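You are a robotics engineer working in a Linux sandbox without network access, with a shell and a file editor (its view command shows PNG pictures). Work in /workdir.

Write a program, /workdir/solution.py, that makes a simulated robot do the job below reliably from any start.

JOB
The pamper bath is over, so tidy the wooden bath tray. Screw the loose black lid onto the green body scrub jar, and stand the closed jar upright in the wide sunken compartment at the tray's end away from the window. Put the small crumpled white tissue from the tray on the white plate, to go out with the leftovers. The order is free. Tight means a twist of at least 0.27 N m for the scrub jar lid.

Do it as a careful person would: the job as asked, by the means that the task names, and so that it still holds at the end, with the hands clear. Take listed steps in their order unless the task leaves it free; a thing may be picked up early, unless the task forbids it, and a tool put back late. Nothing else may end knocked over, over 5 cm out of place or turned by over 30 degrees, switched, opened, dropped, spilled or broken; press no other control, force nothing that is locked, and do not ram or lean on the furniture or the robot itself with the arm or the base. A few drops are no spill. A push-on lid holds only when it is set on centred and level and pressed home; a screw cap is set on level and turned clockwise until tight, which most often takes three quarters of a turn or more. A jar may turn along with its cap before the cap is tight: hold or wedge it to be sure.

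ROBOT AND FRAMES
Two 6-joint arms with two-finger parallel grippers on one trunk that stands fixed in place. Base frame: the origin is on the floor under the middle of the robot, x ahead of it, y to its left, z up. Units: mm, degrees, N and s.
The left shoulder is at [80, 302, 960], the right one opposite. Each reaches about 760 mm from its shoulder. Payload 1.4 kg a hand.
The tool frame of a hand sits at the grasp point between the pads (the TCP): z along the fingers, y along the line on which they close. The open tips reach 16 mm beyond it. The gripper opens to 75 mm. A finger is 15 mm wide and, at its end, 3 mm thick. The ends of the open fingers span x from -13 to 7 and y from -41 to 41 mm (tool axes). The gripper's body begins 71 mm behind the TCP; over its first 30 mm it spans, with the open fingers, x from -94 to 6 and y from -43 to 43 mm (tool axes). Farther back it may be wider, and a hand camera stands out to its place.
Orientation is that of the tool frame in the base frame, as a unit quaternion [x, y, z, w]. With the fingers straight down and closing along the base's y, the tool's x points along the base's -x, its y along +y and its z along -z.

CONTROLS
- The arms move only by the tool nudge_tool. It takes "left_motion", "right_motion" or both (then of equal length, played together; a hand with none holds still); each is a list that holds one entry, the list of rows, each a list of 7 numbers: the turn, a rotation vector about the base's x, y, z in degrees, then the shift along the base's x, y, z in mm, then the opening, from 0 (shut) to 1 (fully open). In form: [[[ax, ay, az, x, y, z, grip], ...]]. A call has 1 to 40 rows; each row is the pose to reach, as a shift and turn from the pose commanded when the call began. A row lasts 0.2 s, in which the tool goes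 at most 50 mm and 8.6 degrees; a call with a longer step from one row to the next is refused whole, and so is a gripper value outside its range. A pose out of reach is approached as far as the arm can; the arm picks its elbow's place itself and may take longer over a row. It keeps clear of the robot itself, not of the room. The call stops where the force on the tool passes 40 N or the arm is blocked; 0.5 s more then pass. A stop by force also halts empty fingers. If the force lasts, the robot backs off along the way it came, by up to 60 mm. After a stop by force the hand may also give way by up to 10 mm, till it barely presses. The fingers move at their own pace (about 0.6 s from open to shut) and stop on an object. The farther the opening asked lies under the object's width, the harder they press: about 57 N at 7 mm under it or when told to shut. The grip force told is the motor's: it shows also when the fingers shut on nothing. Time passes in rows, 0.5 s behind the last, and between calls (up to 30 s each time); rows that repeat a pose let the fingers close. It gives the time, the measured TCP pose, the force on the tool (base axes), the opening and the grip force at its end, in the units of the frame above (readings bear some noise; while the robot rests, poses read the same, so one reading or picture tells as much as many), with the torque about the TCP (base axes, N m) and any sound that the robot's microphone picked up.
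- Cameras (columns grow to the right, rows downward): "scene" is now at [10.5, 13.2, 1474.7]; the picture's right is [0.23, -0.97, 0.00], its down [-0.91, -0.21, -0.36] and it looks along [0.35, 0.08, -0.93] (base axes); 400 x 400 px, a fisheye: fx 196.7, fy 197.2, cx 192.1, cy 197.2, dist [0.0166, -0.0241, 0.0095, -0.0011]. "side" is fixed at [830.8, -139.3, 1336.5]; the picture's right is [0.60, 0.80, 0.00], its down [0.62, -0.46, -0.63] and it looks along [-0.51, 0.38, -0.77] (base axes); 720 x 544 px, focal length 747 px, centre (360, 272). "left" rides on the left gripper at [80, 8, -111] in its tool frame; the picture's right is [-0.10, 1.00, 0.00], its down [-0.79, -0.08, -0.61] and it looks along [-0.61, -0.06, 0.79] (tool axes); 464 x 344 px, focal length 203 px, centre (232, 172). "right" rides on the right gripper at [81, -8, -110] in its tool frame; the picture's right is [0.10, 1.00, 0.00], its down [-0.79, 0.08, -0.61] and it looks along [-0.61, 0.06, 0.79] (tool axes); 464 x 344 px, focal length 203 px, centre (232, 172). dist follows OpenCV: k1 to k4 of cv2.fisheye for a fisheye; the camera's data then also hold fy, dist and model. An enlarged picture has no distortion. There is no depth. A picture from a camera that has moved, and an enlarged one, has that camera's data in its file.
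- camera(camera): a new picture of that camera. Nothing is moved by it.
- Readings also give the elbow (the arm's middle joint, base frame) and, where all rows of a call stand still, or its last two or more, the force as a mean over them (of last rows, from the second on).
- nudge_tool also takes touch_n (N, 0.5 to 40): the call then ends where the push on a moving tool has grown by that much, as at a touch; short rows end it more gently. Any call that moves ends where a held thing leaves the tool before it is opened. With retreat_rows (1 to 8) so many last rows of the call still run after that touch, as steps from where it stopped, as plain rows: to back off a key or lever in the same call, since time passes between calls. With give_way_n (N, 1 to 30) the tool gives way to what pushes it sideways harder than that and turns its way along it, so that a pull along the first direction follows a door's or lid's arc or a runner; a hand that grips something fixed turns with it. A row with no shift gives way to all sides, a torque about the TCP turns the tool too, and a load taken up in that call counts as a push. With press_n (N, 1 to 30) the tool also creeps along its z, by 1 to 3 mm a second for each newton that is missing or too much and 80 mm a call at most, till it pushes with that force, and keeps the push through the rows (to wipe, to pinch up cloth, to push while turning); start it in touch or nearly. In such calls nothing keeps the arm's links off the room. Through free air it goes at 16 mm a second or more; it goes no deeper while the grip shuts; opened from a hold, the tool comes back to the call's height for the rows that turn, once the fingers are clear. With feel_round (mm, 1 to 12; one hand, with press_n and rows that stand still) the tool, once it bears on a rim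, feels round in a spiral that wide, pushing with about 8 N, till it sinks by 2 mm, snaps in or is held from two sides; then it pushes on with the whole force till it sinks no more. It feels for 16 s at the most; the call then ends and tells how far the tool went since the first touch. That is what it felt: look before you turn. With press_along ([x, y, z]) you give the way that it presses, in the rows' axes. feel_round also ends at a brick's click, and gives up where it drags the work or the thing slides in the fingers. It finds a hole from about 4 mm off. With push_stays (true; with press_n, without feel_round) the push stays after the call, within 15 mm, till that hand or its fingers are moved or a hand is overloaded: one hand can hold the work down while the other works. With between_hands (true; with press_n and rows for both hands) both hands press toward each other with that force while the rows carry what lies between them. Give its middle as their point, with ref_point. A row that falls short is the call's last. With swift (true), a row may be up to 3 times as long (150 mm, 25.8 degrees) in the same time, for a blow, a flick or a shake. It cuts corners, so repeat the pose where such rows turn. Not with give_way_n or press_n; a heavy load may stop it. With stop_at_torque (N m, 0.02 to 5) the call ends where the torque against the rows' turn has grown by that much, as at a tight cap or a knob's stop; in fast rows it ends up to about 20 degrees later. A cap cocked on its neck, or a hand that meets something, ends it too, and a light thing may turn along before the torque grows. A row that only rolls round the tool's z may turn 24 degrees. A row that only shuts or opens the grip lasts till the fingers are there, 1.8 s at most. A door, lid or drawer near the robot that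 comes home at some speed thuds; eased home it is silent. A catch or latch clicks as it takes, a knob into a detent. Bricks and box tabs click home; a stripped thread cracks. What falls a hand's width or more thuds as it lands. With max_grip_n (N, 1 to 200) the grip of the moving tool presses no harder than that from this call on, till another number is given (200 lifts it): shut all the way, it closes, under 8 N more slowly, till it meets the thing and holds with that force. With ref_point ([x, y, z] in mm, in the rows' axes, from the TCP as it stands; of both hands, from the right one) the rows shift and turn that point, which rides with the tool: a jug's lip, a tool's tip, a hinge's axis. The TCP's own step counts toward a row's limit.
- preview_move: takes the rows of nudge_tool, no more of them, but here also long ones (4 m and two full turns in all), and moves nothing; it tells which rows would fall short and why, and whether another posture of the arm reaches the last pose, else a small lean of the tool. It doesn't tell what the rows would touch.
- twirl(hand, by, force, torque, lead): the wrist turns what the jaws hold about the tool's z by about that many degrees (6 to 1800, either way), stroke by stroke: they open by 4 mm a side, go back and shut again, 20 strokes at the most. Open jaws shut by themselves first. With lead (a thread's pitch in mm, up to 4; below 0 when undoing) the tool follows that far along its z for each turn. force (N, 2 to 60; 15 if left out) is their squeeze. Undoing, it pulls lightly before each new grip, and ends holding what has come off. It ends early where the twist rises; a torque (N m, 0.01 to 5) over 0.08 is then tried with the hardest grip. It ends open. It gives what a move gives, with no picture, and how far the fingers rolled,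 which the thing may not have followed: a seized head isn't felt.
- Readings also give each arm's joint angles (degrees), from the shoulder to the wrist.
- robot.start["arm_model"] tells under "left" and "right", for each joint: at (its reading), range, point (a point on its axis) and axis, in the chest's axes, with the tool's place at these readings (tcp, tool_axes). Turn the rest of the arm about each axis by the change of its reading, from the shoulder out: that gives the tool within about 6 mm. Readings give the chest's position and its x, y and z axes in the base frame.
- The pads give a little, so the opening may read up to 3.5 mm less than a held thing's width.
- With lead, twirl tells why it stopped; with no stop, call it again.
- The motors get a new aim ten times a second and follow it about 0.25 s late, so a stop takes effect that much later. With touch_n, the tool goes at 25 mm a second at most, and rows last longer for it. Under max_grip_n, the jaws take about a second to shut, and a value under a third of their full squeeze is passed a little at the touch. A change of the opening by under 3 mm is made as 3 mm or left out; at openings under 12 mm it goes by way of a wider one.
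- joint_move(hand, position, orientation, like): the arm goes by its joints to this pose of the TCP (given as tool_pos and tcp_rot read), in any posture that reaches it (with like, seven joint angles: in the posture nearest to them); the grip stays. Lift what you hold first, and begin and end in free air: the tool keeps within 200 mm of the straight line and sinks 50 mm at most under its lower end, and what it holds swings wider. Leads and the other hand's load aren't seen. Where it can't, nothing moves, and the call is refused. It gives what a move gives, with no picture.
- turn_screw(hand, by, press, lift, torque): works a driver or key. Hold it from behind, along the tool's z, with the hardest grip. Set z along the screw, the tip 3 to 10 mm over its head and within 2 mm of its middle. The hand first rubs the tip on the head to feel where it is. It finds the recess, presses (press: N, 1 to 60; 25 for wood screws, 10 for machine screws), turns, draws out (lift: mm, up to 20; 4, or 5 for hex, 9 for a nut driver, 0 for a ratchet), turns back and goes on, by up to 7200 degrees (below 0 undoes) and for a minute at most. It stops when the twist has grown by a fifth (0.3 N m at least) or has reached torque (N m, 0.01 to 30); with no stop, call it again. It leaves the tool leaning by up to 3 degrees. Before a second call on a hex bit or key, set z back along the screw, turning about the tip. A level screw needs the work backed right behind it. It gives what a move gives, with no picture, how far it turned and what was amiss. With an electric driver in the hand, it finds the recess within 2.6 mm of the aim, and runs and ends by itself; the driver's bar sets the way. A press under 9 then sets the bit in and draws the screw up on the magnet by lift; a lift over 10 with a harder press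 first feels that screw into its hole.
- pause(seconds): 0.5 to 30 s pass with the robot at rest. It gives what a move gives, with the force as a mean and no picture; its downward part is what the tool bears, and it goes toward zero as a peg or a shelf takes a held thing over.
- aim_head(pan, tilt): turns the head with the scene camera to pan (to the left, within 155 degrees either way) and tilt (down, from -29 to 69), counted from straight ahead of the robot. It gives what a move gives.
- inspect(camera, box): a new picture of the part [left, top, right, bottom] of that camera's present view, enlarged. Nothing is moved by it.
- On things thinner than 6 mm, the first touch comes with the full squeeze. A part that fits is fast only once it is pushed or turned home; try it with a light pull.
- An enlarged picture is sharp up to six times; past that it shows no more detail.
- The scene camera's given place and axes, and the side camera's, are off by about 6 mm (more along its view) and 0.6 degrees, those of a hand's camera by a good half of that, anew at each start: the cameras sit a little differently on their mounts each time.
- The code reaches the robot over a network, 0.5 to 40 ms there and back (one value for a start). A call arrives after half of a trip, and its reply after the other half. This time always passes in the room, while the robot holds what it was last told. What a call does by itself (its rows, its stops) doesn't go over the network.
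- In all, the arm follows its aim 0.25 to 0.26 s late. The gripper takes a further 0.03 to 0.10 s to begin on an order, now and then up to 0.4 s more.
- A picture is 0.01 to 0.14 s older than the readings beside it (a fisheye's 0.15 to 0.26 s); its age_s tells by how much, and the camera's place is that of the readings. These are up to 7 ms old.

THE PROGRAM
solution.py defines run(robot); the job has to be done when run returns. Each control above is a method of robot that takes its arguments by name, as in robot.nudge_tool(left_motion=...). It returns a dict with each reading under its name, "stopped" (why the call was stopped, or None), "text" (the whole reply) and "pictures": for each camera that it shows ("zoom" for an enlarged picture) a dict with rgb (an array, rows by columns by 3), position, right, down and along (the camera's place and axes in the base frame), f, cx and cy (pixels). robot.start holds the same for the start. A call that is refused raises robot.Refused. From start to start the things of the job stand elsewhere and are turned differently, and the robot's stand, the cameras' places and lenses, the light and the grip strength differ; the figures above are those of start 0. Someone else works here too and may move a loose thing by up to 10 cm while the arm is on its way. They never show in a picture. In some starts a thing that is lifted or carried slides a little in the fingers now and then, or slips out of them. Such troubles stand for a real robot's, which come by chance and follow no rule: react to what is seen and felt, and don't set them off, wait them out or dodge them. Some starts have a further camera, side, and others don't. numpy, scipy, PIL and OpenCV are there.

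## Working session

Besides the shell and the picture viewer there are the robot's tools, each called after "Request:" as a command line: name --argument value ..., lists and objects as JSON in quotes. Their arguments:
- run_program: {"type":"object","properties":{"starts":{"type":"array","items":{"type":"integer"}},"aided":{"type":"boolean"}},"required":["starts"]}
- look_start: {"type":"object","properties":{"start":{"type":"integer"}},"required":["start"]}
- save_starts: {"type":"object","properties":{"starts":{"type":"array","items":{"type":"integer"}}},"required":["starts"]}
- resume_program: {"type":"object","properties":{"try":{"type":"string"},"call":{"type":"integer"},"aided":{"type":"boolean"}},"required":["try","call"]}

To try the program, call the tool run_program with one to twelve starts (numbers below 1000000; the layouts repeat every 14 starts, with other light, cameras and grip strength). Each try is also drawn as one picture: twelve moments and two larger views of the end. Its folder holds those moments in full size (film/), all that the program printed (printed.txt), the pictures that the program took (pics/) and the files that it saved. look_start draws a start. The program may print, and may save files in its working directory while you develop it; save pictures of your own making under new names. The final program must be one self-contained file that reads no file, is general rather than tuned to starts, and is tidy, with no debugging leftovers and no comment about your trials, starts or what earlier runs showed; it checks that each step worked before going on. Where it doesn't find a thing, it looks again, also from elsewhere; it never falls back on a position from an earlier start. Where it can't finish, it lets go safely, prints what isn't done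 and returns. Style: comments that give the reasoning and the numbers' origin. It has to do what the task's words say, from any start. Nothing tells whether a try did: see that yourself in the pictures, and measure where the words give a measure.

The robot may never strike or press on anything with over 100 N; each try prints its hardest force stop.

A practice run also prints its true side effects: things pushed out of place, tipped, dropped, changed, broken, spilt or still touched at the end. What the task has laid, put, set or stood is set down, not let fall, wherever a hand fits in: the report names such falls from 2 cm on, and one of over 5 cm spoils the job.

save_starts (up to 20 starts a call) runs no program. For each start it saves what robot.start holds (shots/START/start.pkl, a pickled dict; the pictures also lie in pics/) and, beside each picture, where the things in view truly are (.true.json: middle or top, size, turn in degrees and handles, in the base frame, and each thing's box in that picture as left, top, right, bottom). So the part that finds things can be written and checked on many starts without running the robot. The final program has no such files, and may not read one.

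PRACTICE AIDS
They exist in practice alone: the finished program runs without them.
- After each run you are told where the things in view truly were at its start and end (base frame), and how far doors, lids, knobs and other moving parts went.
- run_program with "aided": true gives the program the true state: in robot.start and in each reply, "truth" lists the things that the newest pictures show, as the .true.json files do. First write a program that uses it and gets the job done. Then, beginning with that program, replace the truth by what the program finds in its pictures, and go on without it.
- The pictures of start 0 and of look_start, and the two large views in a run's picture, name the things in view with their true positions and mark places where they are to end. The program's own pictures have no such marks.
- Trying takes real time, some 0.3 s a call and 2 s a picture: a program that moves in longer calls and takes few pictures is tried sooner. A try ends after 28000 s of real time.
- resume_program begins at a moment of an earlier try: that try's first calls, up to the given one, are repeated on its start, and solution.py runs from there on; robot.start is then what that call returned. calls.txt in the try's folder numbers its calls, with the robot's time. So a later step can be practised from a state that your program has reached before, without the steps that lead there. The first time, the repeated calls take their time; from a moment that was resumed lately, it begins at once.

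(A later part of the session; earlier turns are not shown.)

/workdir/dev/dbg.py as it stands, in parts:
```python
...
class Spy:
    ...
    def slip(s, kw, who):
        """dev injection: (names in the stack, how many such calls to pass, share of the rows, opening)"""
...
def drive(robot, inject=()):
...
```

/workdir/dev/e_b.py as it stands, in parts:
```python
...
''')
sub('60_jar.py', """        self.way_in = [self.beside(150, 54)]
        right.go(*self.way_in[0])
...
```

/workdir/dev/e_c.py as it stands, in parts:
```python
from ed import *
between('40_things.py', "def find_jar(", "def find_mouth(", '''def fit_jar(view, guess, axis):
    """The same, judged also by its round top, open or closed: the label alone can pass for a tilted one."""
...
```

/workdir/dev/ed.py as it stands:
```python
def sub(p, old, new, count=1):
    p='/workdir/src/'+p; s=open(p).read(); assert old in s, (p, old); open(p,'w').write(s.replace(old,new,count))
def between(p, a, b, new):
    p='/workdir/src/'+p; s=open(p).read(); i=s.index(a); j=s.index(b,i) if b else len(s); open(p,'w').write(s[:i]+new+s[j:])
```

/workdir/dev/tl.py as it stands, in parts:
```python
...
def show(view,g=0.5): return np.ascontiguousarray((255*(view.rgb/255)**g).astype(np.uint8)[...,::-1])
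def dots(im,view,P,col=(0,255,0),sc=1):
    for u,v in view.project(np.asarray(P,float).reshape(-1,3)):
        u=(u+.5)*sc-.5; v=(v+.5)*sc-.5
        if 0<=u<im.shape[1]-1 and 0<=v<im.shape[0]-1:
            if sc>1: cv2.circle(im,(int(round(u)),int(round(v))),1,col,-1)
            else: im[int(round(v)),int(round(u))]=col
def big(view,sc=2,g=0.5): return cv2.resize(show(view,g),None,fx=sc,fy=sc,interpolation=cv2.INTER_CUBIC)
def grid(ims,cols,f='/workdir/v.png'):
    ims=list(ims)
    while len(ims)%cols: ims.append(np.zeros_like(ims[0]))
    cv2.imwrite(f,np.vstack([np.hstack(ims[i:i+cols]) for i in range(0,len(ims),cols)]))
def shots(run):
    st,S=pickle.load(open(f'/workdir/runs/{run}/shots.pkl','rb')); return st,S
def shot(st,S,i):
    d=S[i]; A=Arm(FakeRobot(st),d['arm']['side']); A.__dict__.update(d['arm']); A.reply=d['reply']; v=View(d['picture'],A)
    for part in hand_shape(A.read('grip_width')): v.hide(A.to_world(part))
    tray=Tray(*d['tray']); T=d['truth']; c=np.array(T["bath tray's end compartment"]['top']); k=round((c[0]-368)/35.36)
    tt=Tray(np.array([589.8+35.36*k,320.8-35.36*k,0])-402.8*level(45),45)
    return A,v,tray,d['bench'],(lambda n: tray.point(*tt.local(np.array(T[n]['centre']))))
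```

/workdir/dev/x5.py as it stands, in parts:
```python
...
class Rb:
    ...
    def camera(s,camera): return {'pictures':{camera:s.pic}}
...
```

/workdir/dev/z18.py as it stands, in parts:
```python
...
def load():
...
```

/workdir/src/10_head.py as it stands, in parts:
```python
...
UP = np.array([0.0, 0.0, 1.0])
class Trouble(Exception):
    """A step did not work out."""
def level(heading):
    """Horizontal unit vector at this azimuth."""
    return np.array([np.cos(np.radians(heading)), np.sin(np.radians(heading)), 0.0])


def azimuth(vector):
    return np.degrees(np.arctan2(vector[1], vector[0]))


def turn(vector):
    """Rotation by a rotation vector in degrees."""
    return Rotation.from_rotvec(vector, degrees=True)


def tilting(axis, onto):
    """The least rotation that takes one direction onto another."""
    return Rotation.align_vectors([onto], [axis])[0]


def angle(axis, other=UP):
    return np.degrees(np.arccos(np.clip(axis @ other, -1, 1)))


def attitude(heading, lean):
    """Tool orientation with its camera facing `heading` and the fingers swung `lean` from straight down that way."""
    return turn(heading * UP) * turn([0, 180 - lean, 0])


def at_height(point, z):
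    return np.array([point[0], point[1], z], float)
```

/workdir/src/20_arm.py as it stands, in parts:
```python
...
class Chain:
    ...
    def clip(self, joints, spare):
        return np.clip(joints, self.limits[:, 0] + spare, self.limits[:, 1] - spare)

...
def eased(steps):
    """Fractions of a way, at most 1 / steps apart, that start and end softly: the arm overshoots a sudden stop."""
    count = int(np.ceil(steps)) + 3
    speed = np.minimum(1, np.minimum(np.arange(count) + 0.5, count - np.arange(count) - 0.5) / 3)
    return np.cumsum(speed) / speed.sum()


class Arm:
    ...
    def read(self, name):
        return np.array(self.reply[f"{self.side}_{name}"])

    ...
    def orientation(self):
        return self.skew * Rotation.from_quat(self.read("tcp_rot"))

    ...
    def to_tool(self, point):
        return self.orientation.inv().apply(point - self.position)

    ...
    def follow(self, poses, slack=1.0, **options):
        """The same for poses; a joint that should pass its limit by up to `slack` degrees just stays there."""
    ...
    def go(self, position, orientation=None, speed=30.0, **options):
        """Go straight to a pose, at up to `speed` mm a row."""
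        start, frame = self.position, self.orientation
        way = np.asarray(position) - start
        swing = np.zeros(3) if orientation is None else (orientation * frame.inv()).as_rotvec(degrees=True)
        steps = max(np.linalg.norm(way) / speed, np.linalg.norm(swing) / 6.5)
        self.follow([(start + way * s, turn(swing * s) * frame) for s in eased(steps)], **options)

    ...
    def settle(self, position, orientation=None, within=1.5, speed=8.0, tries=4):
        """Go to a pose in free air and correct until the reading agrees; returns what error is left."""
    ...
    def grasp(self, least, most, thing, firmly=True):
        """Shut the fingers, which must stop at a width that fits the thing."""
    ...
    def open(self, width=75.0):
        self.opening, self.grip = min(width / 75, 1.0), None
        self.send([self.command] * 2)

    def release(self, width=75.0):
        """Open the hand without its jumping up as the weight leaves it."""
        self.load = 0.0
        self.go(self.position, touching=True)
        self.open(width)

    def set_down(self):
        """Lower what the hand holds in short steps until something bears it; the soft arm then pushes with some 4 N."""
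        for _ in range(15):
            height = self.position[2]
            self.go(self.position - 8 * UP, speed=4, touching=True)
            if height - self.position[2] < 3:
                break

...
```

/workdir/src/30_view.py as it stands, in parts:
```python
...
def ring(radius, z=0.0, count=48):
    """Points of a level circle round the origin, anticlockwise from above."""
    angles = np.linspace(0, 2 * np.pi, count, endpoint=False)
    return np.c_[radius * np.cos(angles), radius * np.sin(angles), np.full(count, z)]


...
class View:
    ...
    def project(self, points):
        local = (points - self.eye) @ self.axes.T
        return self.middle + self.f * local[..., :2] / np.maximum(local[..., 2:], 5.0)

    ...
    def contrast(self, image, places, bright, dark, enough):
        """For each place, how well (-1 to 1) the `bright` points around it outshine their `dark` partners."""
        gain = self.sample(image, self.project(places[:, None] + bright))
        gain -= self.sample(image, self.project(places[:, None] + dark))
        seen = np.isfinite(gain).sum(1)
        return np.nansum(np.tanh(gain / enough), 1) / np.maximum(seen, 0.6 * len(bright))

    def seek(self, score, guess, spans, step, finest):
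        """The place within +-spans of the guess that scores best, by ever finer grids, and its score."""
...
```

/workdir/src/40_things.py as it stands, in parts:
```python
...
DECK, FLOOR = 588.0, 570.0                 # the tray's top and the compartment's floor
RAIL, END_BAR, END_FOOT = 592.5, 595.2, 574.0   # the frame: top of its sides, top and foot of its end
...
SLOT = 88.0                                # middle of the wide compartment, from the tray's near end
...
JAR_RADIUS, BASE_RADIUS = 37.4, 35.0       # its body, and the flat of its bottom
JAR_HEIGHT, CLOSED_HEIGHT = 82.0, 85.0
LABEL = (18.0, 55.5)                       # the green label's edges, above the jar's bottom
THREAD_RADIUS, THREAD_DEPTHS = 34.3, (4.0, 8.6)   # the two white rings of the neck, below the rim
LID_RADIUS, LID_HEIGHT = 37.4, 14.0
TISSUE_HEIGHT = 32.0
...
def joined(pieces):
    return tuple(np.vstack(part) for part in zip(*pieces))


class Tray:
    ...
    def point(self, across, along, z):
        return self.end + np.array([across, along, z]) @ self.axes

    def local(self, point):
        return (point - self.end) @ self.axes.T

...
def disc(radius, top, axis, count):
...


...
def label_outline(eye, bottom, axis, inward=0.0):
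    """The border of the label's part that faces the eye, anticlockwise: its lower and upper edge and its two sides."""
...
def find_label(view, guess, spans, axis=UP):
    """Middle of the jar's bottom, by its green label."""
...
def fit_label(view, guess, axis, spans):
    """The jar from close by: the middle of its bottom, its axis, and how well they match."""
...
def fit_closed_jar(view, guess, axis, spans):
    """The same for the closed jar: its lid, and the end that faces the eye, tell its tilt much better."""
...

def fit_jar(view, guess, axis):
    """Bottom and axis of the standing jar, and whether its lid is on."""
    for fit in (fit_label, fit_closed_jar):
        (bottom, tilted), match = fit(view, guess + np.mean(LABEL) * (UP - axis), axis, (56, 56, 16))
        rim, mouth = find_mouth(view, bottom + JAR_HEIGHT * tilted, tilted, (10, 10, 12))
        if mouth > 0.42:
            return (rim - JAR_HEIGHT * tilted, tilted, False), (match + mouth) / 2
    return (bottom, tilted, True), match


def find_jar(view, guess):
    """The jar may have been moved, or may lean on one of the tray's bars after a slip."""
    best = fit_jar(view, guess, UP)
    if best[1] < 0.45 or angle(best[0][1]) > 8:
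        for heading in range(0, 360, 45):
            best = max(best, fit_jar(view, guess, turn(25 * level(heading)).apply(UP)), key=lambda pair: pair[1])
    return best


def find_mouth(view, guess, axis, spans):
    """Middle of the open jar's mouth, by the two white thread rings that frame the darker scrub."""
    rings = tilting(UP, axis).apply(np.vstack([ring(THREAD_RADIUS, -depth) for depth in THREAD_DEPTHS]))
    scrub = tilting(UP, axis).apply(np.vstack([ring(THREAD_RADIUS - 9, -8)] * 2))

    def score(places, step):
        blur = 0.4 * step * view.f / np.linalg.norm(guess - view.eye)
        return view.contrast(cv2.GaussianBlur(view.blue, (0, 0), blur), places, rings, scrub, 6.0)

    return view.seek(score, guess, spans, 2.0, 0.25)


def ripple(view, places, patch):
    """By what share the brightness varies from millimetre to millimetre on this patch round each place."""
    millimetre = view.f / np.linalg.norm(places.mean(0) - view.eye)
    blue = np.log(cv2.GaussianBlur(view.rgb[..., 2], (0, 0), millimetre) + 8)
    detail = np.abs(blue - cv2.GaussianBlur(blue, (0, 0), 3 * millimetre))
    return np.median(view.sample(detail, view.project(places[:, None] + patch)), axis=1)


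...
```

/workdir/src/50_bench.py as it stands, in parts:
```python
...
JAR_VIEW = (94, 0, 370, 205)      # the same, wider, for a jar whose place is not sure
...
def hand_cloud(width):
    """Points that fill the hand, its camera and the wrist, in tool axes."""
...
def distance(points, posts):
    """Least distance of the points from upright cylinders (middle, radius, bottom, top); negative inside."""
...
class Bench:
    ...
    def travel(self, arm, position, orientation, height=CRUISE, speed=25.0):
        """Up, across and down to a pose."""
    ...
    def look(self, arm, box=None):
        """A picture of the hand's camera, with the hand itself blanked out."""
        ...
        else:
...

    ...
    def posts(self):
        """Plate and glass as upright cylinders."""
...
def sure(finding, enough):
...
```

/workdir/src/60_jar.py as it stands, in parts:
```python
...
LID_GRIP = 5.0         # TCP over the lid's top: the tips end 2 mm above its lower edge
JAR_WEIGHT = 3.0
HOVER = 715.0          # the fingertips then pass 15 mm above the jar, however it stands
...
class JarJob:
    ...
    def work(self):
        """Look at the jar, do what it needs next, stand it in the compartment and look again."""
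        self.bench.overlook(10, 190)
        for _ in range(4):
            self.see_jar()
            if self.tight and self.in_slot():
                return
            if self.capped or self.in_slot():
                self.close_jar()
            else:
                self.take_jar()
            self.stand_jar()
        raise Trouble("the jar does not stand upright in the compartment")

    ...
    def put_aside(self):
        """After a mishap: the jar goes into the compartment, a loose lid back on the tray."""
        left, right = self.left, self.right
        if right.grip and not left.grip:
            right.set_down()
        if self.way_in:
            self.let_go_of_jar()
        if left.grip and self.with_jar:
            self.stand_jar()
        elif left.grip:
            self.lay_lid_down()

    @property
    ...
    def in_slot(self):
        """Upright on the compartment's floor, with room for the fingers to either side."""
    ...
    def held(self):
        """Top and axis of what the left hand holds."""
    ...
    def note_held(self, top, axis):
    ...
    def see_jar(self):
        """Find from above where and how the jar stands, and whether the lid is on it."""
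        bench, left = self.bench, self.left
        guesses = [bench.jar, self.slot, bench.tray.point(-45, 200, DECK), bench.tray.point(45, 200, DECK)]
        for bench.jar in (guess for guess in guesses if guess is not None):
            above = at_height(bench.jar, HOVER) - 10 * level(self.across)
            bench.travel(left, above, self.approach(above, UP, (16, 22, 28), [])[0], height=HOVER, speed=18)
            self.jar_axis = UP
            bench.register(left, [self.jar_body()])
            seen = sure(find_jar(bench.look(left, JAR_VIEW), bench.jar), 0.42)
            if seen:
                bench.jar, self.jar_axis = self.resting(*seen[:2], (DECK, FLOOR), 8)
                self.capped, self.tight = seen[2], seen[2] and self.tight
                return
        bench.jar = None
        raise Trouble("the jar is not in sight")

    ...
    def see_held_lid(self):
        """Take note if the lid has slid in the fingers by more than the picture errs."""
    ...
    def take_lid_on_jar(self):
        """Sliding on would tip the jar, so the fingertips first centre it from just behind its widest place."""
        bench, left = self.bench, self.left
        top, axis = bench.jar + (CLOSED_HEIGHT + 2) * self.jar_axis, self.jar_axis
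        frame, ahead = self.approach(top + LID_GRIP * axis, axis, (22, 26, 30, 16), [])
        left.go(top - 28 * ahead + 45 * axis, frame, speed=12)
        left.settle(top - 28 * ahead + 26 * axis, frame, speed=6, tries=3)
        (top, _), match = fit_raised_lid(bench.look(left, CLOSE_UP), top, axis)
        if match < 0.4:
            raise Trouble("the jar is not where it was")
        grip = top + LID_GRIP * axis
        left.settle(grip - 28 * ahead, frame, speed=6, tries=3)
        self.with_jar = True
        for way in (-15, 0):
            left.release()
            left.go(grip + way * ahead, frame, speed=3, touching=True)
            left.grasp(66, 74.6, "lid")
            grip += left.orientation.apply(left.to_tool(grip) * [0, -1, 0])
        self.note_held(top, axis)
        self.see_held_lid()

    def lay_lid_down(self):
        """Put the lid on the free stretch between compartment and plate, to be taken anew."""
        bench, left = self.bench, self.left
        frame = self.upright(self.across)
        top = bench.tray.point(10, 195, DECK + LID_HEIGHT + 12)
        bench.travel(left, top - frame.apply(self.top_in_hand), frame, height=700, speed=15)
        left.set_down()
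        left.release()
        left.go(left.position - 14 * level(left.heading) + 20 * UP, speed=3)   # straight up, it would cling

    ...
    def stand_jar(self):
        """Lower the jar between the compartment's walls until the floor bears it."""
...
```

View /workdir/v.png

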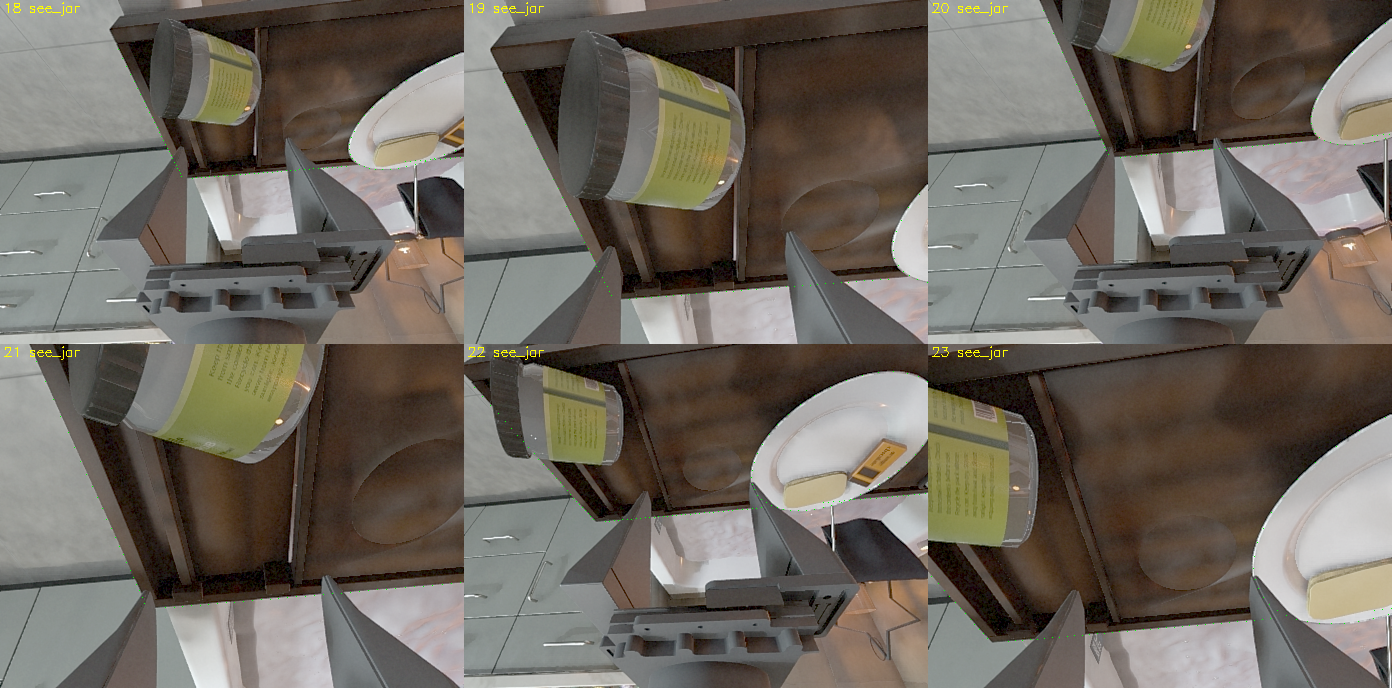

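```bash
cd /workdir/dev; cp -r ../src src_ctx9a; cat > a1.py <<'E'
from tl import *
def lying(runs):
    D=[]
    for run in runs:
        st,S=shots(run)
        for i,s in enumerate(S):
            if s['where']=='see_jar' and s['picture']['f']>400 and s['truth']['body scrub jar']['tilt']>12:
                A,v,tray,b,tru=shot(st,S,i); c=tru('body scrub jar')
                if np.linalg.norm((b['jar']-c)[:2])<45: D.append((run,i,c,s['truth']['body scrub jar']['tilt'],b['jar'],v,tray))
    return D
if __name__=='__main__':
  D=lying(sys.argv[1:])
  for run,i,c,t,g,v,tray in D[::3]:
    t0=time.time(); R=[]
    for tilt in (25,50,75):
        for h in range(0,360,30):
            ax=turn(tilt*level(h+90)).apply(UP)
            p,m=find_label(v,g+np.mean(LABEL)*(UP-ax),(40,40,16),ax); R.append((round(m,2),tilt,h))
    R.sort(reverse=True); print(run,i,t,R[:6],round(time.time()-t0,1))
    for m,tilt,h in R[:4]:
        ax=turn(tilt*level(h+90)).apply(UP)
        (b,a),m=fit_label(v,g+np.mean(LABEL)*(UP-ax),ax,(40,40,16))
        (b2,a2),m2=fit_closed_jar(v,b,a,(8,8,8))
        print('   ',tray.axes@(b+41*a-c),round(angle(a)),round(azimuth(a)),round(m,2),'mouth',round(find_mouth(v,b+82*a,a,(10,10,12))[1],2),'closed',tray.axes@(b2+41*a2-c),round(angle(a2)),round(azimuth(a2)),round(m2,2))
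E
python3 a1.py 052_start38 049_start33
```

```text
(no output)
```

```bash
cd /workdir/dev; python3 - <<'E'
from tl import *
st,S=shots('052_start38')
print([round(s['picture']['f']) for s in S[:12]])
E
sed -i "s/>400/>300/" a1.py; python3 a1.py 052_start38 049_start33
```

```text
[203, 203, 341, 406, 406, 203, 203, 341, 203, 341, 203, 341]
052_start38 7 73 [(np.float64(0.52), 50, 210), (np.float64(0.5), 75, 240), (np.float64(0.46), 75, 60), (np.float64(0.41), 25, 120), (np.float64(0.4), 75, 210), (np.float64(0.38), 25, 180)] 1.7
    [ 0.4 -4.2 -2. ] 63 -140 0.59 mouth 0.14 closed [-3.6 -0.9  6.2] 70 -136 0.47
    [-0.4  1.9 -2. ] 76 -132 0.73 mouth 0.03 closed [-3.6 -0.9  6.2] 70 -136 0.49
    [-1.  21.2 -6.5] 86 55 0.36 mouth 0.09 closed [ 0.1 13.4 -7.4] 98 51 0.38
    [-6.8  8.8 -0.4] 32 126 0.38 mouth 0.15 closed [  2.   -5.1 -14.8] 27 136 0.3
052_start38 18 73 [(np.float64(0.49), 75, 240), (np.float64(0.49), 50, 210), (np.float64(0.46), 75, 60), (np.float64(0.4), 75, 210), (np.float64(0.38), 50, 330), (np.float64(0.36), 50, 60)] 1.7
    [-0.8  1.8 -1.7] 76 -133 0.59 mouth 0.09 closed [-3.3  0.4  6.1] 72 -135 0.58
    [ 0.7 -5.6 -3.9] 54 -142 0.41 mouth 0.17 closed [ 1.2 -0.5 -7.4] 66 -138 0.41
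    [  1.4  21.5 -16.4] 84 56 0.34 mouth 0.08 closed [ 0.2 17.6 -9.8] 89 53 0.32
    [-1.   1.3 -1. ] 75 -134 0.61 mouth 0.12 closed [-3.4  0.5  6.3] 72 -135 0.56
052_start38 34 73 [(np.float64(0.54), 50, 210), (np.float64(0.5), 75, 240), (np.float64(0.46), 75, 60), (np.float64(0.41), 25, 120), (np.float64(0.39), 75, 210), (np.float64(0.37), 25, 180)] 1.7
    [ 0.  -5.3 -1. ] 61 -141 0.46 mouth 0.18 closed [-3.7 -0.6  6.7] 70 -136 0.46
    [-0.3  1.5 -1.9] 75 -132 0.61 mouth 0.04 closed [-3.7 -0.5  6.6] 70 -136 0.44
    [-0.  21.9 -9.1] 83 57 0.34 mouth 0.08 closed [  1.8  14.4 -10.2] 96 54 0.39
    [-6.4  5.3  2.9] 30 123 0.38 mouth 0.15 closed [-9.9  2.1  9.7] 25 117 0.34
049_start33 19 71 [(np.float64(0.52), 75, 180), (np.float64(0.43), 75, 30), (np.float64(0.42), 50, 180), (np.float64(0.4), 25, 150), (np.float64(0.39), 75, 210), (np.float64(0.36), 75, 0)] 1.5
    [-5.8  3.1  6.2] 71 -167 0.8 mouth 0.14 closed [-7.1  2.8  9. ] 71 -168 0.6
    [ 21.6  21.5 -19.9] 92 28 0.43 mouth 0.17 closed [ 2.  12.6 -3.4] 105 17 0.54
    [-6.3  1.7  6.6] 59 -177 0.41 mouth 0.19 closed [-12.2   0.5  17.9] 67 -171 0.36
    [  4.7   8.8 -13.3] 29 150 0.11 mouth 0.07 closed [ -0.    9.5 -14.6] 26 146 0.35
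049_start33 46 71 [(np.float64(0.53), 75, 180), (np.float64(0.45), 75, 30), (np.float64(0.43), 50, 180), (np.float64(0.4), 25, 150), (np.float64(0.39), 75, 210), (np.float64(0.35), 25, 120)] 1.7
    [-5.6  2.8  6. ] 71 -167 0.79 mouth 0.14 closed [-6.8  2.5  8.6] 71 -167 0.6
    [ 21.7  20.9 -20.2] 91 27 0.43 mouth 0.18 closed [ 2.9 13.  -4.4] 104 18 0.5
    [-6.6  1.4  7. ] 59 -177 0.43 mouth 0.19 closed [-7.5  1.9  9.2] 70 -168 0.38
    [  5.5  10.3 -24.2] 24 149 0.48 mouth 0.13 closed [  6.5  13.5 -15.6] 21 142 0.28
```

```bash
cd /workdir/dev; PYTHONPATH=. python3 - <<'E'
from ed import sub, between
sub('40_things.py', '''def find_jar(view, guess):
    """The jar may have been moved, or may lean on one of the tray's bars after a slip."""
    best = fit_jar(view, guess, UP)
    if best[1] < 0.45 or angle(best[0][1]) > 8:
        for heading in range(0, 360, 45):
            best = max(best, fit_jar(view, guess, turn(25 * level(heading)).apply(UP)), key=lambda pair: pair[1])
    return best
''', '''def find_jar(view, guess):
    """The jar may have been moved, or may lean or lie on one of the tray's bars after a slip."""
    best = fit_jar(view, guess, UP)
    if best[1] < 0.55 or angle(best[0][1]) > 8:
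        for tilt, spacing in ((25, 45), (50, 20), (75, 15)):
            axes = [turn(tilt * level(heading)).apply(UP) for heading in range(0, 360, spacing)]
            axes.sort(key=lambda axis: -find_label(view, tipped(guess, axis), (48, 48, 12), axis)[1])
            best = max(best, *(fit_jar(view, guess, axis) for axis in axes[:5]), key=lambda pair: pair[1])
    return best
''')
sub('40_things.py', '''def fit_jar(view, guess, axis):
    """Bottom and axis of the standing jar, and whether its lid is on."""
    for fit in (fit_label, fit_closed_jar):
        (bottom, tilted), match = fit(view, guess + np.mean(LABEL) * (UP - axis), axis, (56, 56, 16))
''', '''def tipped(bottom, axis):
    """Where the jar's bottom is if it has this axis, and its label is where the upright jar's would be."""
    return bottom + np.mean(LABEL) * (UP - axis)


def fit_jar(view, guess, axis):
    """Bottom and axis of the jar, and whether its lid is on."""
    for fit in (fit_label, fit_closed_jar):
        (bottom, tilted), match = fit(view, tipped(guess, axis), axis, (56, 56, 16))
''')
sub('40_things.py', '''    scrub = tilting(UP, axis).apply(np.vstack([ring(THREAD_RADIUS - 9, -8)] * 2))

''', '''    scrub = tilting(UP, axis).apply(np.vstack([ring(THREAD_RADIUS - 9, -8)] * 2))
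    if angle(axis) > FALLEN:   # from the side only their near halves show, against the gap between them
        near = rings @ (view.eye - guess - axis * ((view.eye - guess) @ axis)) > 0.5 * THREAD_RADIUS * np.linalg.norm(view.eye - guess)
        scrub = (rings - np.outer(rings @ axis + np.mean(THREAD_DEPTHS), axis))[near]
        rings = rings[near]

''')
sub('40_things.py', '''LID_RADIUS, LID_HEIGHT =''', '''FALLEN = 35.0                              # tilted by more, it lies rather than leans: it topples at 40 degrees
LID_RADIUS, LID_HEIGHT =''')
E
cat > a2.py <<'E'
from tl import *
from a1 import lying
from multiprocessing import Pool
D=lying(sys.argv[1:])
def one(k):
    run,i,c,t,g,v,tray=D[k]; t0=time.time()
    (b,a,cap),m=find_jar(v,g)
    im=show(v); dots(im,v,joined(label_outline(v.eye,b,a))[0]+b); dots(im,v,disc(34.3,b+78*a,a,60)[0],(0,0,255))
    return f"{run} {i} t{t} {tray.axes@(b+41*a-c)} {angle(a):.0f} h{azimuth(a):.0f} cap{cap:d} m{m:.2f} mouth {find_mouth(v,b+82*a,a,(6,6,6))[1]:.2f} {time.time()-t0:.1f}s", cv2.resize(im,(464,344))
if __name__=='__main__':
  with Pool(2) as p: R=p.map(one,range(len(D)))
  for r in R: print(r[0])
  grid([r[1] for r in R[::max(1,len(R)//6)]][:6],3)
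E
python3 a2.py 052_start38 049_start33
```

```text
052_start38 7 t73 [ 1.1 -1.3 -4.6] 65 h-141 cap1 m0.47 mouth 0.18 26.9s
052_start38 9 t73 [-2.1 -0.5  3.7] 72 h-135 cap1 m0.52 mouth 0.37 26.0s
052_start38 16 t73 [-0.2 -4.4 -9.9] 48 h-29 cap1 m0.48 mouth 0.06 26.0s
052_start38 18 t73 [-3.3  0.4  6.2] 72 h-135 cap1 m0.57 mouth 0.37 22.0s
052_start38 25 t73 [ 1.9 -1.4 -5.3] 65 h-140 cap1 m0.48 mouth 0.24 22.2s
052_start38 27 t73 [-2.1 -0.3  4.8] 72 h-135 cap1 m0.50 mouth 0.38 25.9s
052_start38 34 t73 [ 1.5 -1.2 -4.9] 64 h-140 cap1 m0.49 mouth 0.19 18.0s
052_start38 36 t73 [-2.5 -0.3  5.2] 73 h-135 cap1 m0.51 mouth 0.38 22.6s
052_start38 43 t73 [-2.9  0.1  5.4] 72 h-135 cap1 m0.48 mouth 0.39 24.0s
049_start33 19 t71 [-7.1  2.8  9. ] 71 h-168 cap1 m0.60 mouth 0.25 26.8s
049_start33 28 t71 [-6.8  2.   8.6] 71 h-168 cap1 m0.62 mouth 0.24 24.4s
049_start33 37 t71 [-6.6  2.4  8.5] 71 h-168 cap1 m0.62 mouth 0.25 23.0s
049_start33 46 t71 [-6.8  2.5  8.6] 71 h-167 cap1 m0.61 mouth 0.25 24.1s
049_start33 55 t71 [-6.9  2.6  8.9] 71 h-167 cap1 m0.62 mouth 0.25 20.1s
```

```bash
cd /workdir/dev; cat > a3.py <<'E'
from tl import *
from a1 import lying
D=lying(['052_start38'])
ims=[]
for run,i,c,t,g,v,tray in D[:2]:
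    ax=turn(75*level(225+90)).apply(UP)
    (b,a),m=fit_label(v,tipped(g,ax),ax,(40,40,16)); print(tray.axes@(b+41*a-c),angle(a),m)
    im=big(v,3); dots(im,v,joined(label_outline(v.eye,b,a))[0]+b,sc=3)
    for d in THREAD_DEPTHS: dots(im,v,disc(34.3,b+(82-d)*a,a,40)[0],(0,0,255),sc=3)
    u,w=(v.project(c)*3).astype(int); ims.append(im[max(w-350,0):max(w-350,0)+700,max(u-350,0):max(u-350,0)+700])
grid(ims,2)
E
python3 a3.py
```

```text
[-0.6  1.6 -1.6] 75.67117193798973 0.7321428571428571
[-0.2  1.  -2.1] 75.54976551586913 0.7142857142857143
```

View /workdir/v.png

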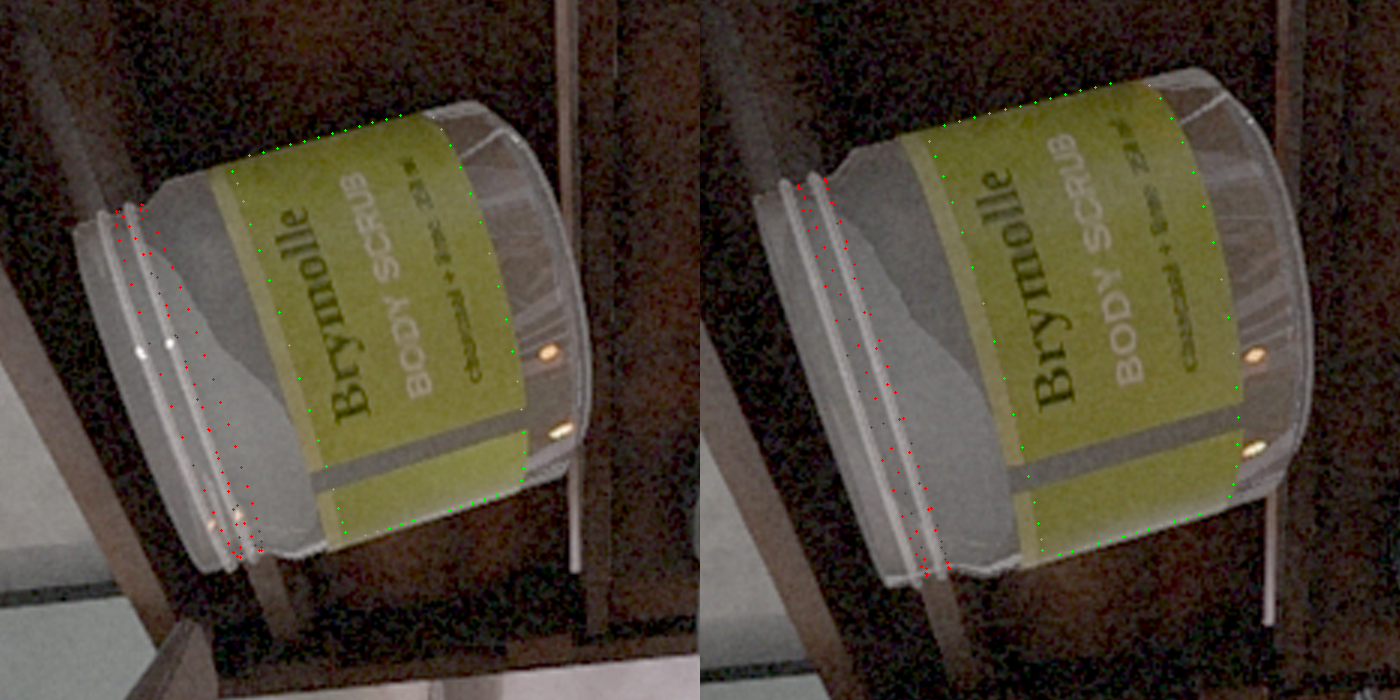

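```bash
cd /workdir/dev; PYTHONPATH=. python3 - <<'E'
from ed import sub, between
s=open('../src/40_things.py').read()
a=s.index('def find_mouth'); b=s.index('def ripple')
s=s[:a]+'''def find_mouth(view, guess, axis, spans):
    """Middle of the open jar's mouth, by the two white thread rings that frame the darker scrub."""
    frame, enough = tilting(UP, axis), 6.0
    rings = frame.apply(np.vstack([ring(THREAD_RADIUS, -depth) for depth in THREAD_DEPTHS]))
    ground = frame.apply(np.vstack([ring(THREAD_RADIUS - 9, -8)] * 2))
    if angle(axis) > FALLEN:
        # From the side only their upper arcs show, faintly, against the neck between them.
        rings, enough = rings[rings[:, 2] > 0], 1.5
        ground = rings - np.outer(rings @ axis + np.mean(THREAD_DEPTHS), axis)

    def score(places, step):
        blur = 0.4 * step * view.f / np.linalg.norm(guess - view.eye)
        return view.contrast(cv2.GaussianBlur(view.blue, (0, 0), blur), places, rings, ground, enough)

    return view.seek(score, guess, spans, 2.0, 0.25)


'''+s[b:]
open('../src/40_things.py','w').write(s)
E
sed -i 's/axes\[:5\]/axes[:3]/' ../src/40_things.py; python3 a2.py 052_start38 049_start33
```

```text
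052_start38 7 t73 [-7.3  1.6  7.7] 72 h-134 cap0 m0.73 mouth 0.84 12.7s
052_start38 9 t73 [-3.6 -0.6 -1.8] 76 h-133 cap0 m0.76 mouth 0.80 14.2s
052_start38 16 t73 [ 2.1 -2.4 -4.6] 73 h-133 cap0 m0.73 mouth 0.75 12.6s
052_start38 18 t73 [-5.2  1.1  2.2] 76 h-133 cap0 m0.73 mouth 0.85 12.8s
052_start38 25 t73 [-6.4  1.1  6.1] 72 h-134 cap0 m0.66 mouth 0.85 11.8s
052_start38 27 t73 [-2.7  0.2 -0.5] 76 h-133 cap0 m0.74 mouth 0.83 11.7s
052_start38 34 t73 [ 2.5 -1.6 -1.4] 73 h-134 cap0 m0.74 mouth 0.81 13.7s
052_start38 36 t73 [-7.  -0.1  3.1] 73 h-133 cap0 m0.78 mouth 0.93 10.8s
052_start38 43 t73 [-2.4 -1.5 -5.8] 75 h-133 cap0 m0.74 mouth 0.83 10.8s
049_start33 19 t71 [-7.1  2.8  9. ] 71 h-168 cap1 m0.60 mouth 0.37 10.8s
049_start33 28 t71 [-6.7  1.9  7.9] 71 h-168 cap1 m0.60 mouth 0.35 11.6s
049_start33 37 t71 [-6.6  2.4  8.5] 71 h-168 cap1 m0.62 mouth 0.36 11.1s
049_start33 46 t71 [-6.8  2.5  8.6] 71 h-167 cap1 m0.61 mouth 0.35 14.3s
049_start33 55 t71 [-6.9  2.6  8.9] 71 h-167 cap1 m0.62 mouth 0.39 14.2s
```

```bash
cd /workdir/dev; PYTHONPATH=. python3 - <<'E'
from ed import sub, between
sub('40_things.py', 'rings[rings[:, 2] > 0], 1.5', 'rings[rings[:, 2] > 0], 2.5')
sub('60_jar.py', '''        for _ in range(4):
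            self.see_jar()
            if self.tight and self.in_slot():
                return
            if self.capped or self.in_slot():
''', '''        for _ in range(5):
            self.see_jar()
            if self.tight and self.in_slot():
                return
            if angle(self.jar_axis) > FALLEN:
                self.raise_jar()
                continue
            if self.capped or self.in_slot():
''')
sub('60_jar.py', '''        if left.grip and self.with_jar:
            self.stand_jar()
        elif left.grip:
            self.lay_lid_down()
''', '''        if left.grip and not self.with_jar:
            self.lay_lid_down()
        elif left.grip and angle(self.held()[1]) < FALLEN:
            self.stand_jar()
''')
sub('60_jar.py', '''        guesses = [bench.jar, self.slot, bench.tray.point(-45, 200, DECK), bench.tray.point(45, 200, DECK)]
''', '''        guesses = [bench.jar, self.slot] + [bench.tray.point(across, along, z) for along, z in ((SLOT, FLOOR), (200, DECK))
                                            for across in (-50, 50)]
''')
s=open('../src/60_jar.py').read()
a=s.index('        grip = top + LID_GRIP * axis\n        left.settle(grip - 28 * ahead, frame, speed=6, tries=3)\n        self.with_jar = True'); b=s.index('    def lay_lid_down')
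s=s[:a]+'''        self.slide_on(top + LID_GRIP * axis, frame, ahead)
        self.note_held(top, axis)
        self.see_held_lid()

    def slide_on(self, grip, frame, ahead):
        """Pushing on blindly would tip the jar, so the fingertips first centre it from just behind its widest place."""
        left = self.left
        left.settle(grip - 28 * ahead, frame, speed=6, tries=3)
        self.with_jar = True
        for way in (-15, 0):
            left.release()
            left.go(grip + way * ahead, frame, speed=3, touching=True)
            left.grasp(60, 74.6, "jar's top")
            self.note_held(self.bench.jar + CLOSED_HEIGHT * self.jar_axis, self.jar_axis)
            grip = grip + left.orientation.apply(left.to_tool(grip) * [0, -1, 0])

    def over_fallen(self, grip, standing):
        """An orientation at the fallen jar's top that keeps the hand off the tray, also once the jar is stood up."""
        bench, tilt, heading = self.bench, tilting(UP, self.jar_axis), azimuth(self.jar_axis)
        cloud = hand_cloud(75)[hand_cloud(75)[:, 2] < -15]

        def room(upright):
            poses = (grip, tilt * upright), (standing + CLOSED_HEIGHT * UP, upright)
            points = np.vstack([position + frame.apply(cloud) for position, frame in poses])
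            reach = min(bench.reach(self.left, *pose) for pose in poses)
            return min(reach, points[:, 2].min() - END_BAR, distance(points, bench.posts()), 15)

        # The camera may be on either side of the fingers.
        best = max((attitude(heading + back, -lean if back else lean) for lean in (45, 55, 65) for back in (0, 180)), key=room)
        if room(best) < 3:
            raise Trouble("the hand has no room to stand the jar up")
        return tilt * best, tilt.apply(level(heading))

    def raise_jar(self):
        """Take the fallen jar by its top and stand it up where it lies."""
        bench, left = self.bench, self.left
        across, along, _ = bench.tray.local(bench.jar + JAR_HEIGHT / 2 * self.jar_axis)
        standing = bench.tray.point(np.clip(across, -55, 55), *((SLOT, FLOOR) if along < SLOT + 55 else (along, DECK)))
        height = CLOSED_HEIGHT + 3 if self.capped else JAR_HEIGHT + 1
        frame, ahead = self.over_fallen(bench.jar + height * self.jar_axis, standing)
        bench.travel(left, bench.jar + height * self.jar_axis - 55 * ahead, frame, height=HOVER, speed=18)
        pose = sure(fit_label(bench.look(left, JAR_VIEW), bench.jar, self.jar_axis, (24, 24, 16)), 0.4)
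        if pose is None:
            raise Trouble("the jar is not where it was")
        bottom, axis = bench.jar, self.jar_axis = pose
        frame, ahead = self.over_fallen(bottom + height * axis, standing)
        self.slide_on(bottom + height * axis, frame, ahead)
        # The fingers hold it badly against tipping, so the low edge of its bottom keeps just off the ground.
        low, swing, poses = bottom[2] - BASE_RADIUS * np.hypot(*axis[:2]), tilting(axis, UP).as_rotvec(degrees=True), []
        for share in eased(angle(axis) / 3):
            z = low + 5 * min(1, 4 * share) + BASE_RADIUS * np.sin(np.radians(angle(axis) * (1 - share)))
            place = at_height(bottom + share * (standing - bottom), z)
            poses.append((place + turn(share * swing).apply(left.position - bottom), turn(share * swing) * left.orientation))
        left.load = JAR_WEIGHT
        left.follow(poses, slack=5, touching=True)
        left.set_down()
        bench.jar = standing
        left.release()
        left.go(left.position + 30 * UP, speed=3)

'''+s[b:]
s=s.replace('''        """Sliding on would tip the jar, so the fingertips first centre it from just behind its widest place."""
        bench, left = self.bench, self.left
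        top, axis =''','''        bench, left = self.bench, self.left
        top, axis =''')
open('../src/60_jar.py','w').write(s)
E
cat > r4.py <<'E'
def run(robot):
    s = int(os.getcwd().split('start')[-1])
    drive(robot, PLANS.get(s, []))
OPEN = lambda share: [(['stand_jar', 'swing_jar', 'settle'], 0, share, 'up')]
SHUT = lambda share: [(['close_jar', 'swing_jar', 'settle'], 0, share, 'up')]
PLANS = {45: OPEN(0.55), 46: OPEN(0.6), 47: OPEN(0.65), 48: OPEN(0.7), 33: SHUT(0.9), 49: SHUT(0.9)}
E
cd ..; ./build r4; python3 - <<'E'
import pickle,numpy as np
T=pickle.load(open('/workdir/runs/052_start38/trace.pkl','rb'))
for t in T:
    if 20<=t['n']<=23: print(t['n'],t['left_tool_pos'],t['left_grip_width'],t['truth'].get('body scrub jar'))
E
grep -A3 -E "INJECT" runs/049_start2[89]/printed.txt | cut -c1-170;  grep -m2 "overlook" runs/049_start2[89]/printed.txt | cut -c1-170
```

```text
1724 solution.py
20 [466.0, 115.0, 698.4] 66.6 {'name': 'body scrub jar', 'centre': [466.0, 124.0, 648.0], 'size': [74.0, 72.0, 82.0], 'yaw': -48.0, 'tilt': 0, 'foot_top_z': [606.0, 689.0]}
22 [454.6, 29.7, 711.8] 0.0 {'name': 'body scrub jar', 'centre': [419.0, 38.0, 615.0], 'size': [74.0, 72.0, 82.0], 'yaw': -45.0, 'tilt': 73, 'foot_top_z': [569.0, 662.0]}
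23 [441.5, 41.9, 769.2] 0.0 {'name': 'body scrub jar', 'centre': [419.0, 38.0, 615.0], 'size': [74.0, 72.0, 82.0], 'yaw': -45.0, 'tilt': 73, 'foot_top_z': [569.0, 662.0]}
runs/049_start28/printed.txt:   INJECT ['stand_jar', 'swing_jar', 'settle'] 0.5 up
runs/049_start28/printed.txt-   STOP 24 work>stand_jar>swing_jar>settle>go>follow>track>send injected: the held thing left the tool
runs/049_start28/printed.txt-Trouble: injected: the held thing left the tool.
runs/049_start28/printed.txt-     find_plate [ 22.7 365.9 604.8] 0.85
--
runs/049_start29/printed.txt:   INJECT ['stand_jar', 'swing_jar', 'settle'] 0.75 up
runs/049_start29/printed.txt-   STOP 46 work>stand_jar>swing_jar>settle>go>follow>track>send injected: the held thing left the tool
runs/049_start29/printed.txt-Trouble: injected: the held thing left the tool.
runs/049_start29/printed.txt-     find_plate [ 19.6 355.7 604.8] 0.93
runs/049_start28/printed.txt:  [0] c8 overlook L [  7.  187.6 767.2] h-44 w75.2 | jar [-59.4 192.4 629. ] t0 lid [ 50.2 198.7 595. ] t0
runs/049_start28/printed.txt:  [5] c30 overlook L [  7.6 191.6 768.8] h-44 w74.8 | jar [-22.6 137.2 633. ] t0 lid [ 50.2 198.7 595. ] t0
runs/049_start29/printed.txt:  [0] c12 overlook L [  8.9 188.2 768.6] h-45 w74.9 | jar [-45.3 178.2 629. ] t0 lid [ 50.2 198.7 595. ] t0
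runs/049_start29/printed.txt:  [4] c30 overlook L [  8.2 187.7 769.5] h-46 w74.6 | jar [-48.8 177.5 629. ] t0 lid [ 50.2 198.7 595. ] t0
```

Request:
resume_program --try "052_start38" --call 23 --aided true

```text
start 38: the program crashed; ended at 36 s after 0 calls; force stops 0; side effects: scrub jar tipped; picture: runs/053_start38/film.png
truly, at the start (base frame, mm): body scrub jar middle [468.0, 123.0, 629.0], turned -49.0 degrees; bath tray's end compartment top [438.0, 28.0, 570.0], turned -45.0 degrees; crumpled tissue middle [665.0, 365.0, 604.0], turned -15.0 degrees; snack plate middle [643.0, 203.0, 598.0], turned -45.0 degrees; crumpled wrapper middle [631.0, 328.0, 599.0], turned -35.0 degrees; orange slice middle [722.0, 334.0, 733.0], turned -51.0 degrees; wine glass middle [732.0, 345.0, 697.0], turned -45.0 degrees; lime slice middle [733.0, 346.0, 721.0], turned -50.0 degrees; orange slice middle [743.0, 355.0, 722.0], turned -44.0 degrees; bath tray middle [660.0, 251.0, 580.0], turned -45.0 degrees; chocolate bar middle [691.0, 235.0, 604.0], turned -56.0 degrees; scrub jar lid middle [552.0, 71.0, 595.0], turned -45.0 degrees; cheese slice middle [677.0, 165.0, 606.0], turned -33.0 degrees; cheese slice middle [675.0, 166.0, 602.0], turned -38.0 degrees
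truly, at the end (base frame, mm): body scrub jar middle [419.0, 38.0, 615.0], turned -45.0 degrees; bath tray's end compartment top [438.0, 28.0, 570.0], turned -45.0 degrees; crumpled tissue middle [665.0, 365.0, 604.0], turned -15.0 degrees; snack plate middle [643.0, 203.0, 598.0], turned -45.0 degrees; scrub jar lid middle [552.0, 71.0, 595.0], turned -45.0 degrees; cheese slice middle [677.0, 165.0, 606.0], turned -33.0 degrees; cheese slice middle [675.0, 166.0, 602.0], turned -38.0 degrees; chocolate bar middle [691.0, 235.0, 604.0], turned -56.0 degrees; bath tray middle [660.0, 250.0, 580.0], turned -45.0 degrees; crumpled wrapper middle [631.0, 328.0, 599.0], turned -35.0 degrees; orange slice middle [722.0, 334.0, 733.0], turned -52.0 degrees; wine glass middle [732.0, 345.0, 697.0], turned -45.0 degrees; lime slice middle [733.0, 346.0, 721.0], turned -50.0 degrees; orange slice middle [743.0, 355.0, 722.0], turned -44.0 degrees; make-up cloth middle [849.0, 162.0, 647.0], its own corners [[813.0, 120.0, 594.0], [895.0, 201.0, 602.0], [884.0, 199.0, 591.0], [797.0, 122.0, 597.0]], 12% lying open; wire book rest middle [852.0, 198.0, 667.0], turned to -0.0 degrees (shut 0.0, open 35.0)
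truly, parts that move: wire book rest turns from 0 (shut) to 35 (open) degrees: -0 at the start, -0 to -0 on the way, -0 at the end
CRASH Traceback (most recent call last):
  File "solution.py", line 1714, in drive
    try: _run(SPY)
         ~~~~^^^^^
  File "solution.py", line 1616, in run
    bench = Bench(robot)
  File "solution.py", line 1675, in init
    _init(self, robot); BENCH = self
    ~~~~~^^^^^^^^^^^^^
  File "solution.py", line 845, in __init__
    self.left, self.right = Arm(robot, "left"), Arm(robot, "right")
                            ~~~^^^^^^^^^^^^^^^
  File "solution.py", line 135, in __init__
    self.lens = self.to_tool(robot.start["pictures"][side]["position"])
                             ~~~~~~~~~~~~~~~~~~~~~~~^^^^^^
KeyError: 'left'

Traceback (most recent call last):
  File "solution.py", line 1721, in run
    drive(robot, PLANS.get(s, []))
    ~~~~~^^^^^^^^^^^^^^^^^^^^^^^^^
  File "solution.py", line 1716, in drive
    print('END call', SPY.n, 't', SPY.last.get('time_s'))
                                  ^^^^^^^^^^^^
AttributeError: 'function' object has no attribute 'get'
```

```bash
cd /workdir; cat > dev/r4.py <<'E'
class Resumed:
    def __init__(s, r):
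        s.r, s.Refused = r, r.Refused
        rep = r.nudge_tool(left_motion=[[[0] * 6 + [1.0]] * 2], right_motion=[[[0] * 6 + [1.0]] * 2])
        n = os.getcwd().split('start')[-1]
        import glob
        st = pickle.load(open(sorted(glob.glob(f'/workdir/runs/*_start{n}/shots.pkl'))[0], 'rb'))[0]
        s.start = {**st, **rep, 'pictures': {c: r.camera(camera=c)['pictures'][c] for c in ('left', 'right')}}
    def __getattr__(s, n): return getattr(s.r, n)
def run(robot):
    s = int(os.getcwd().split('start')[-1])
    if robot.start['time_s'] > 1: drive(Resumed(robot))
    else: drive(robot, PLANS.get(s, []))
OPEN = lambda share: [(['stand_jar', 'swing_jar', 'settle'], 0, share, 'up')]
SHUT = lambda share: [(['close_jar', 'swing_jar', 'settle'], 0, share, 'up')]
PLANS = {45: OPEN(0.55), 46: OPEN(0.6), 47: OPEN(0.65), 48: OPEN(0.7), 33: SHUT(0.9), 49: SHUT(0.9)}
E
./build r4; sed -n 64,72p runs/049_start33/calls.txt; grep -A2 INJECT runs/049_start33/printed.txt
```

```text
1734 solution.py
64 116.2 s inspect
65 124.7 s nudge_tool
66 126.6 s nudge_tool
67 127.5 s nudge_tool
68 129.1 s nudge_tool
69 130.4 s nudge_tool
70 133.8 s nudge_tool
71 137.9 s nudge_tool
72 139.0 s aim_head
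   INJECT ['close_jar', 'swing_jar', 'settle'] 0.9 up
   STOP 69 work>close_jar>swing_jar>settle>go>follow>track>send injected: the held thing left the tool
Trouble: injected: the held thing left the tool.
```

Request:
resume_program --try "052_start38" --call 23 --aided true

```text
start 38: the program ran to its end; ended at 365 s after 158 calls; force stops 0; side effects: spilled 5 ml or g; something was spilt; picture: runs/054_start38/film.png
truly, at the start (base frame, mm): body scrub jar middle [468.0, 123.0, 629.0], turned -49.0 degrees; bath tray's end compartment top [438.0, 28.0, 570.0], turned -45.0 degrees; crumpled tissue middle [665.0, 365.0, 604.0], turned -15.0 degrees; snack plate middle [643.0, 203.0, 598.0], turned -45.0 degrees; crumpled wrapper middle [631.0, 328.0, 599.0], turned -35.0 degrees; orange slice middle [722.0, 334.0, 733.0], turned -51.0 degrees; wine glass middle [732.0, 345.0, 697.0], turned -45.0 degrees; lime slice middle [733.0, 346.0, 721.0], turned -50.0 degrees; orange slice middle [743.0, 355.0, 722.0], turned -44.0 degrees; bath tray middle [660.0, 251.0, 580.0], turned -45.0 degrees; chocolate bar middle [691.0, 235.0, 604.0], turned -56.0 degrees; scrub jar lid middle [552.0, 71.0, 595.0], turned -45.0 degrees; cheese slice middle [677.0, 165.0, 606.0], turned -33.0 degrees; cheese slice middle [675.0, 166.0, 602.0], turned -38.0 degrees
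truly, at the end (base frame, mm): body scrub jar middle [437.0, 31.0, 611.0], turned -127.0 degrees; bath tray's end compartment top [438.0, 28.0, 570.0], turned -45.0 degrees; crumpled tissue middle [636.0, 214.0, 609.0], turned -18.0 degrees; snack plate middle [643.0, 203.0, 598.0], turned -45.0 degrees; scrub jar lid middle [437.0, 31.0, 647.0], turned -44.0 degrees
truly, parts that move: wire book rest turns from 0 (shut) to 35 (open) degrees: -0 at the start, -0 to -0 on the way, -0 at the end
```

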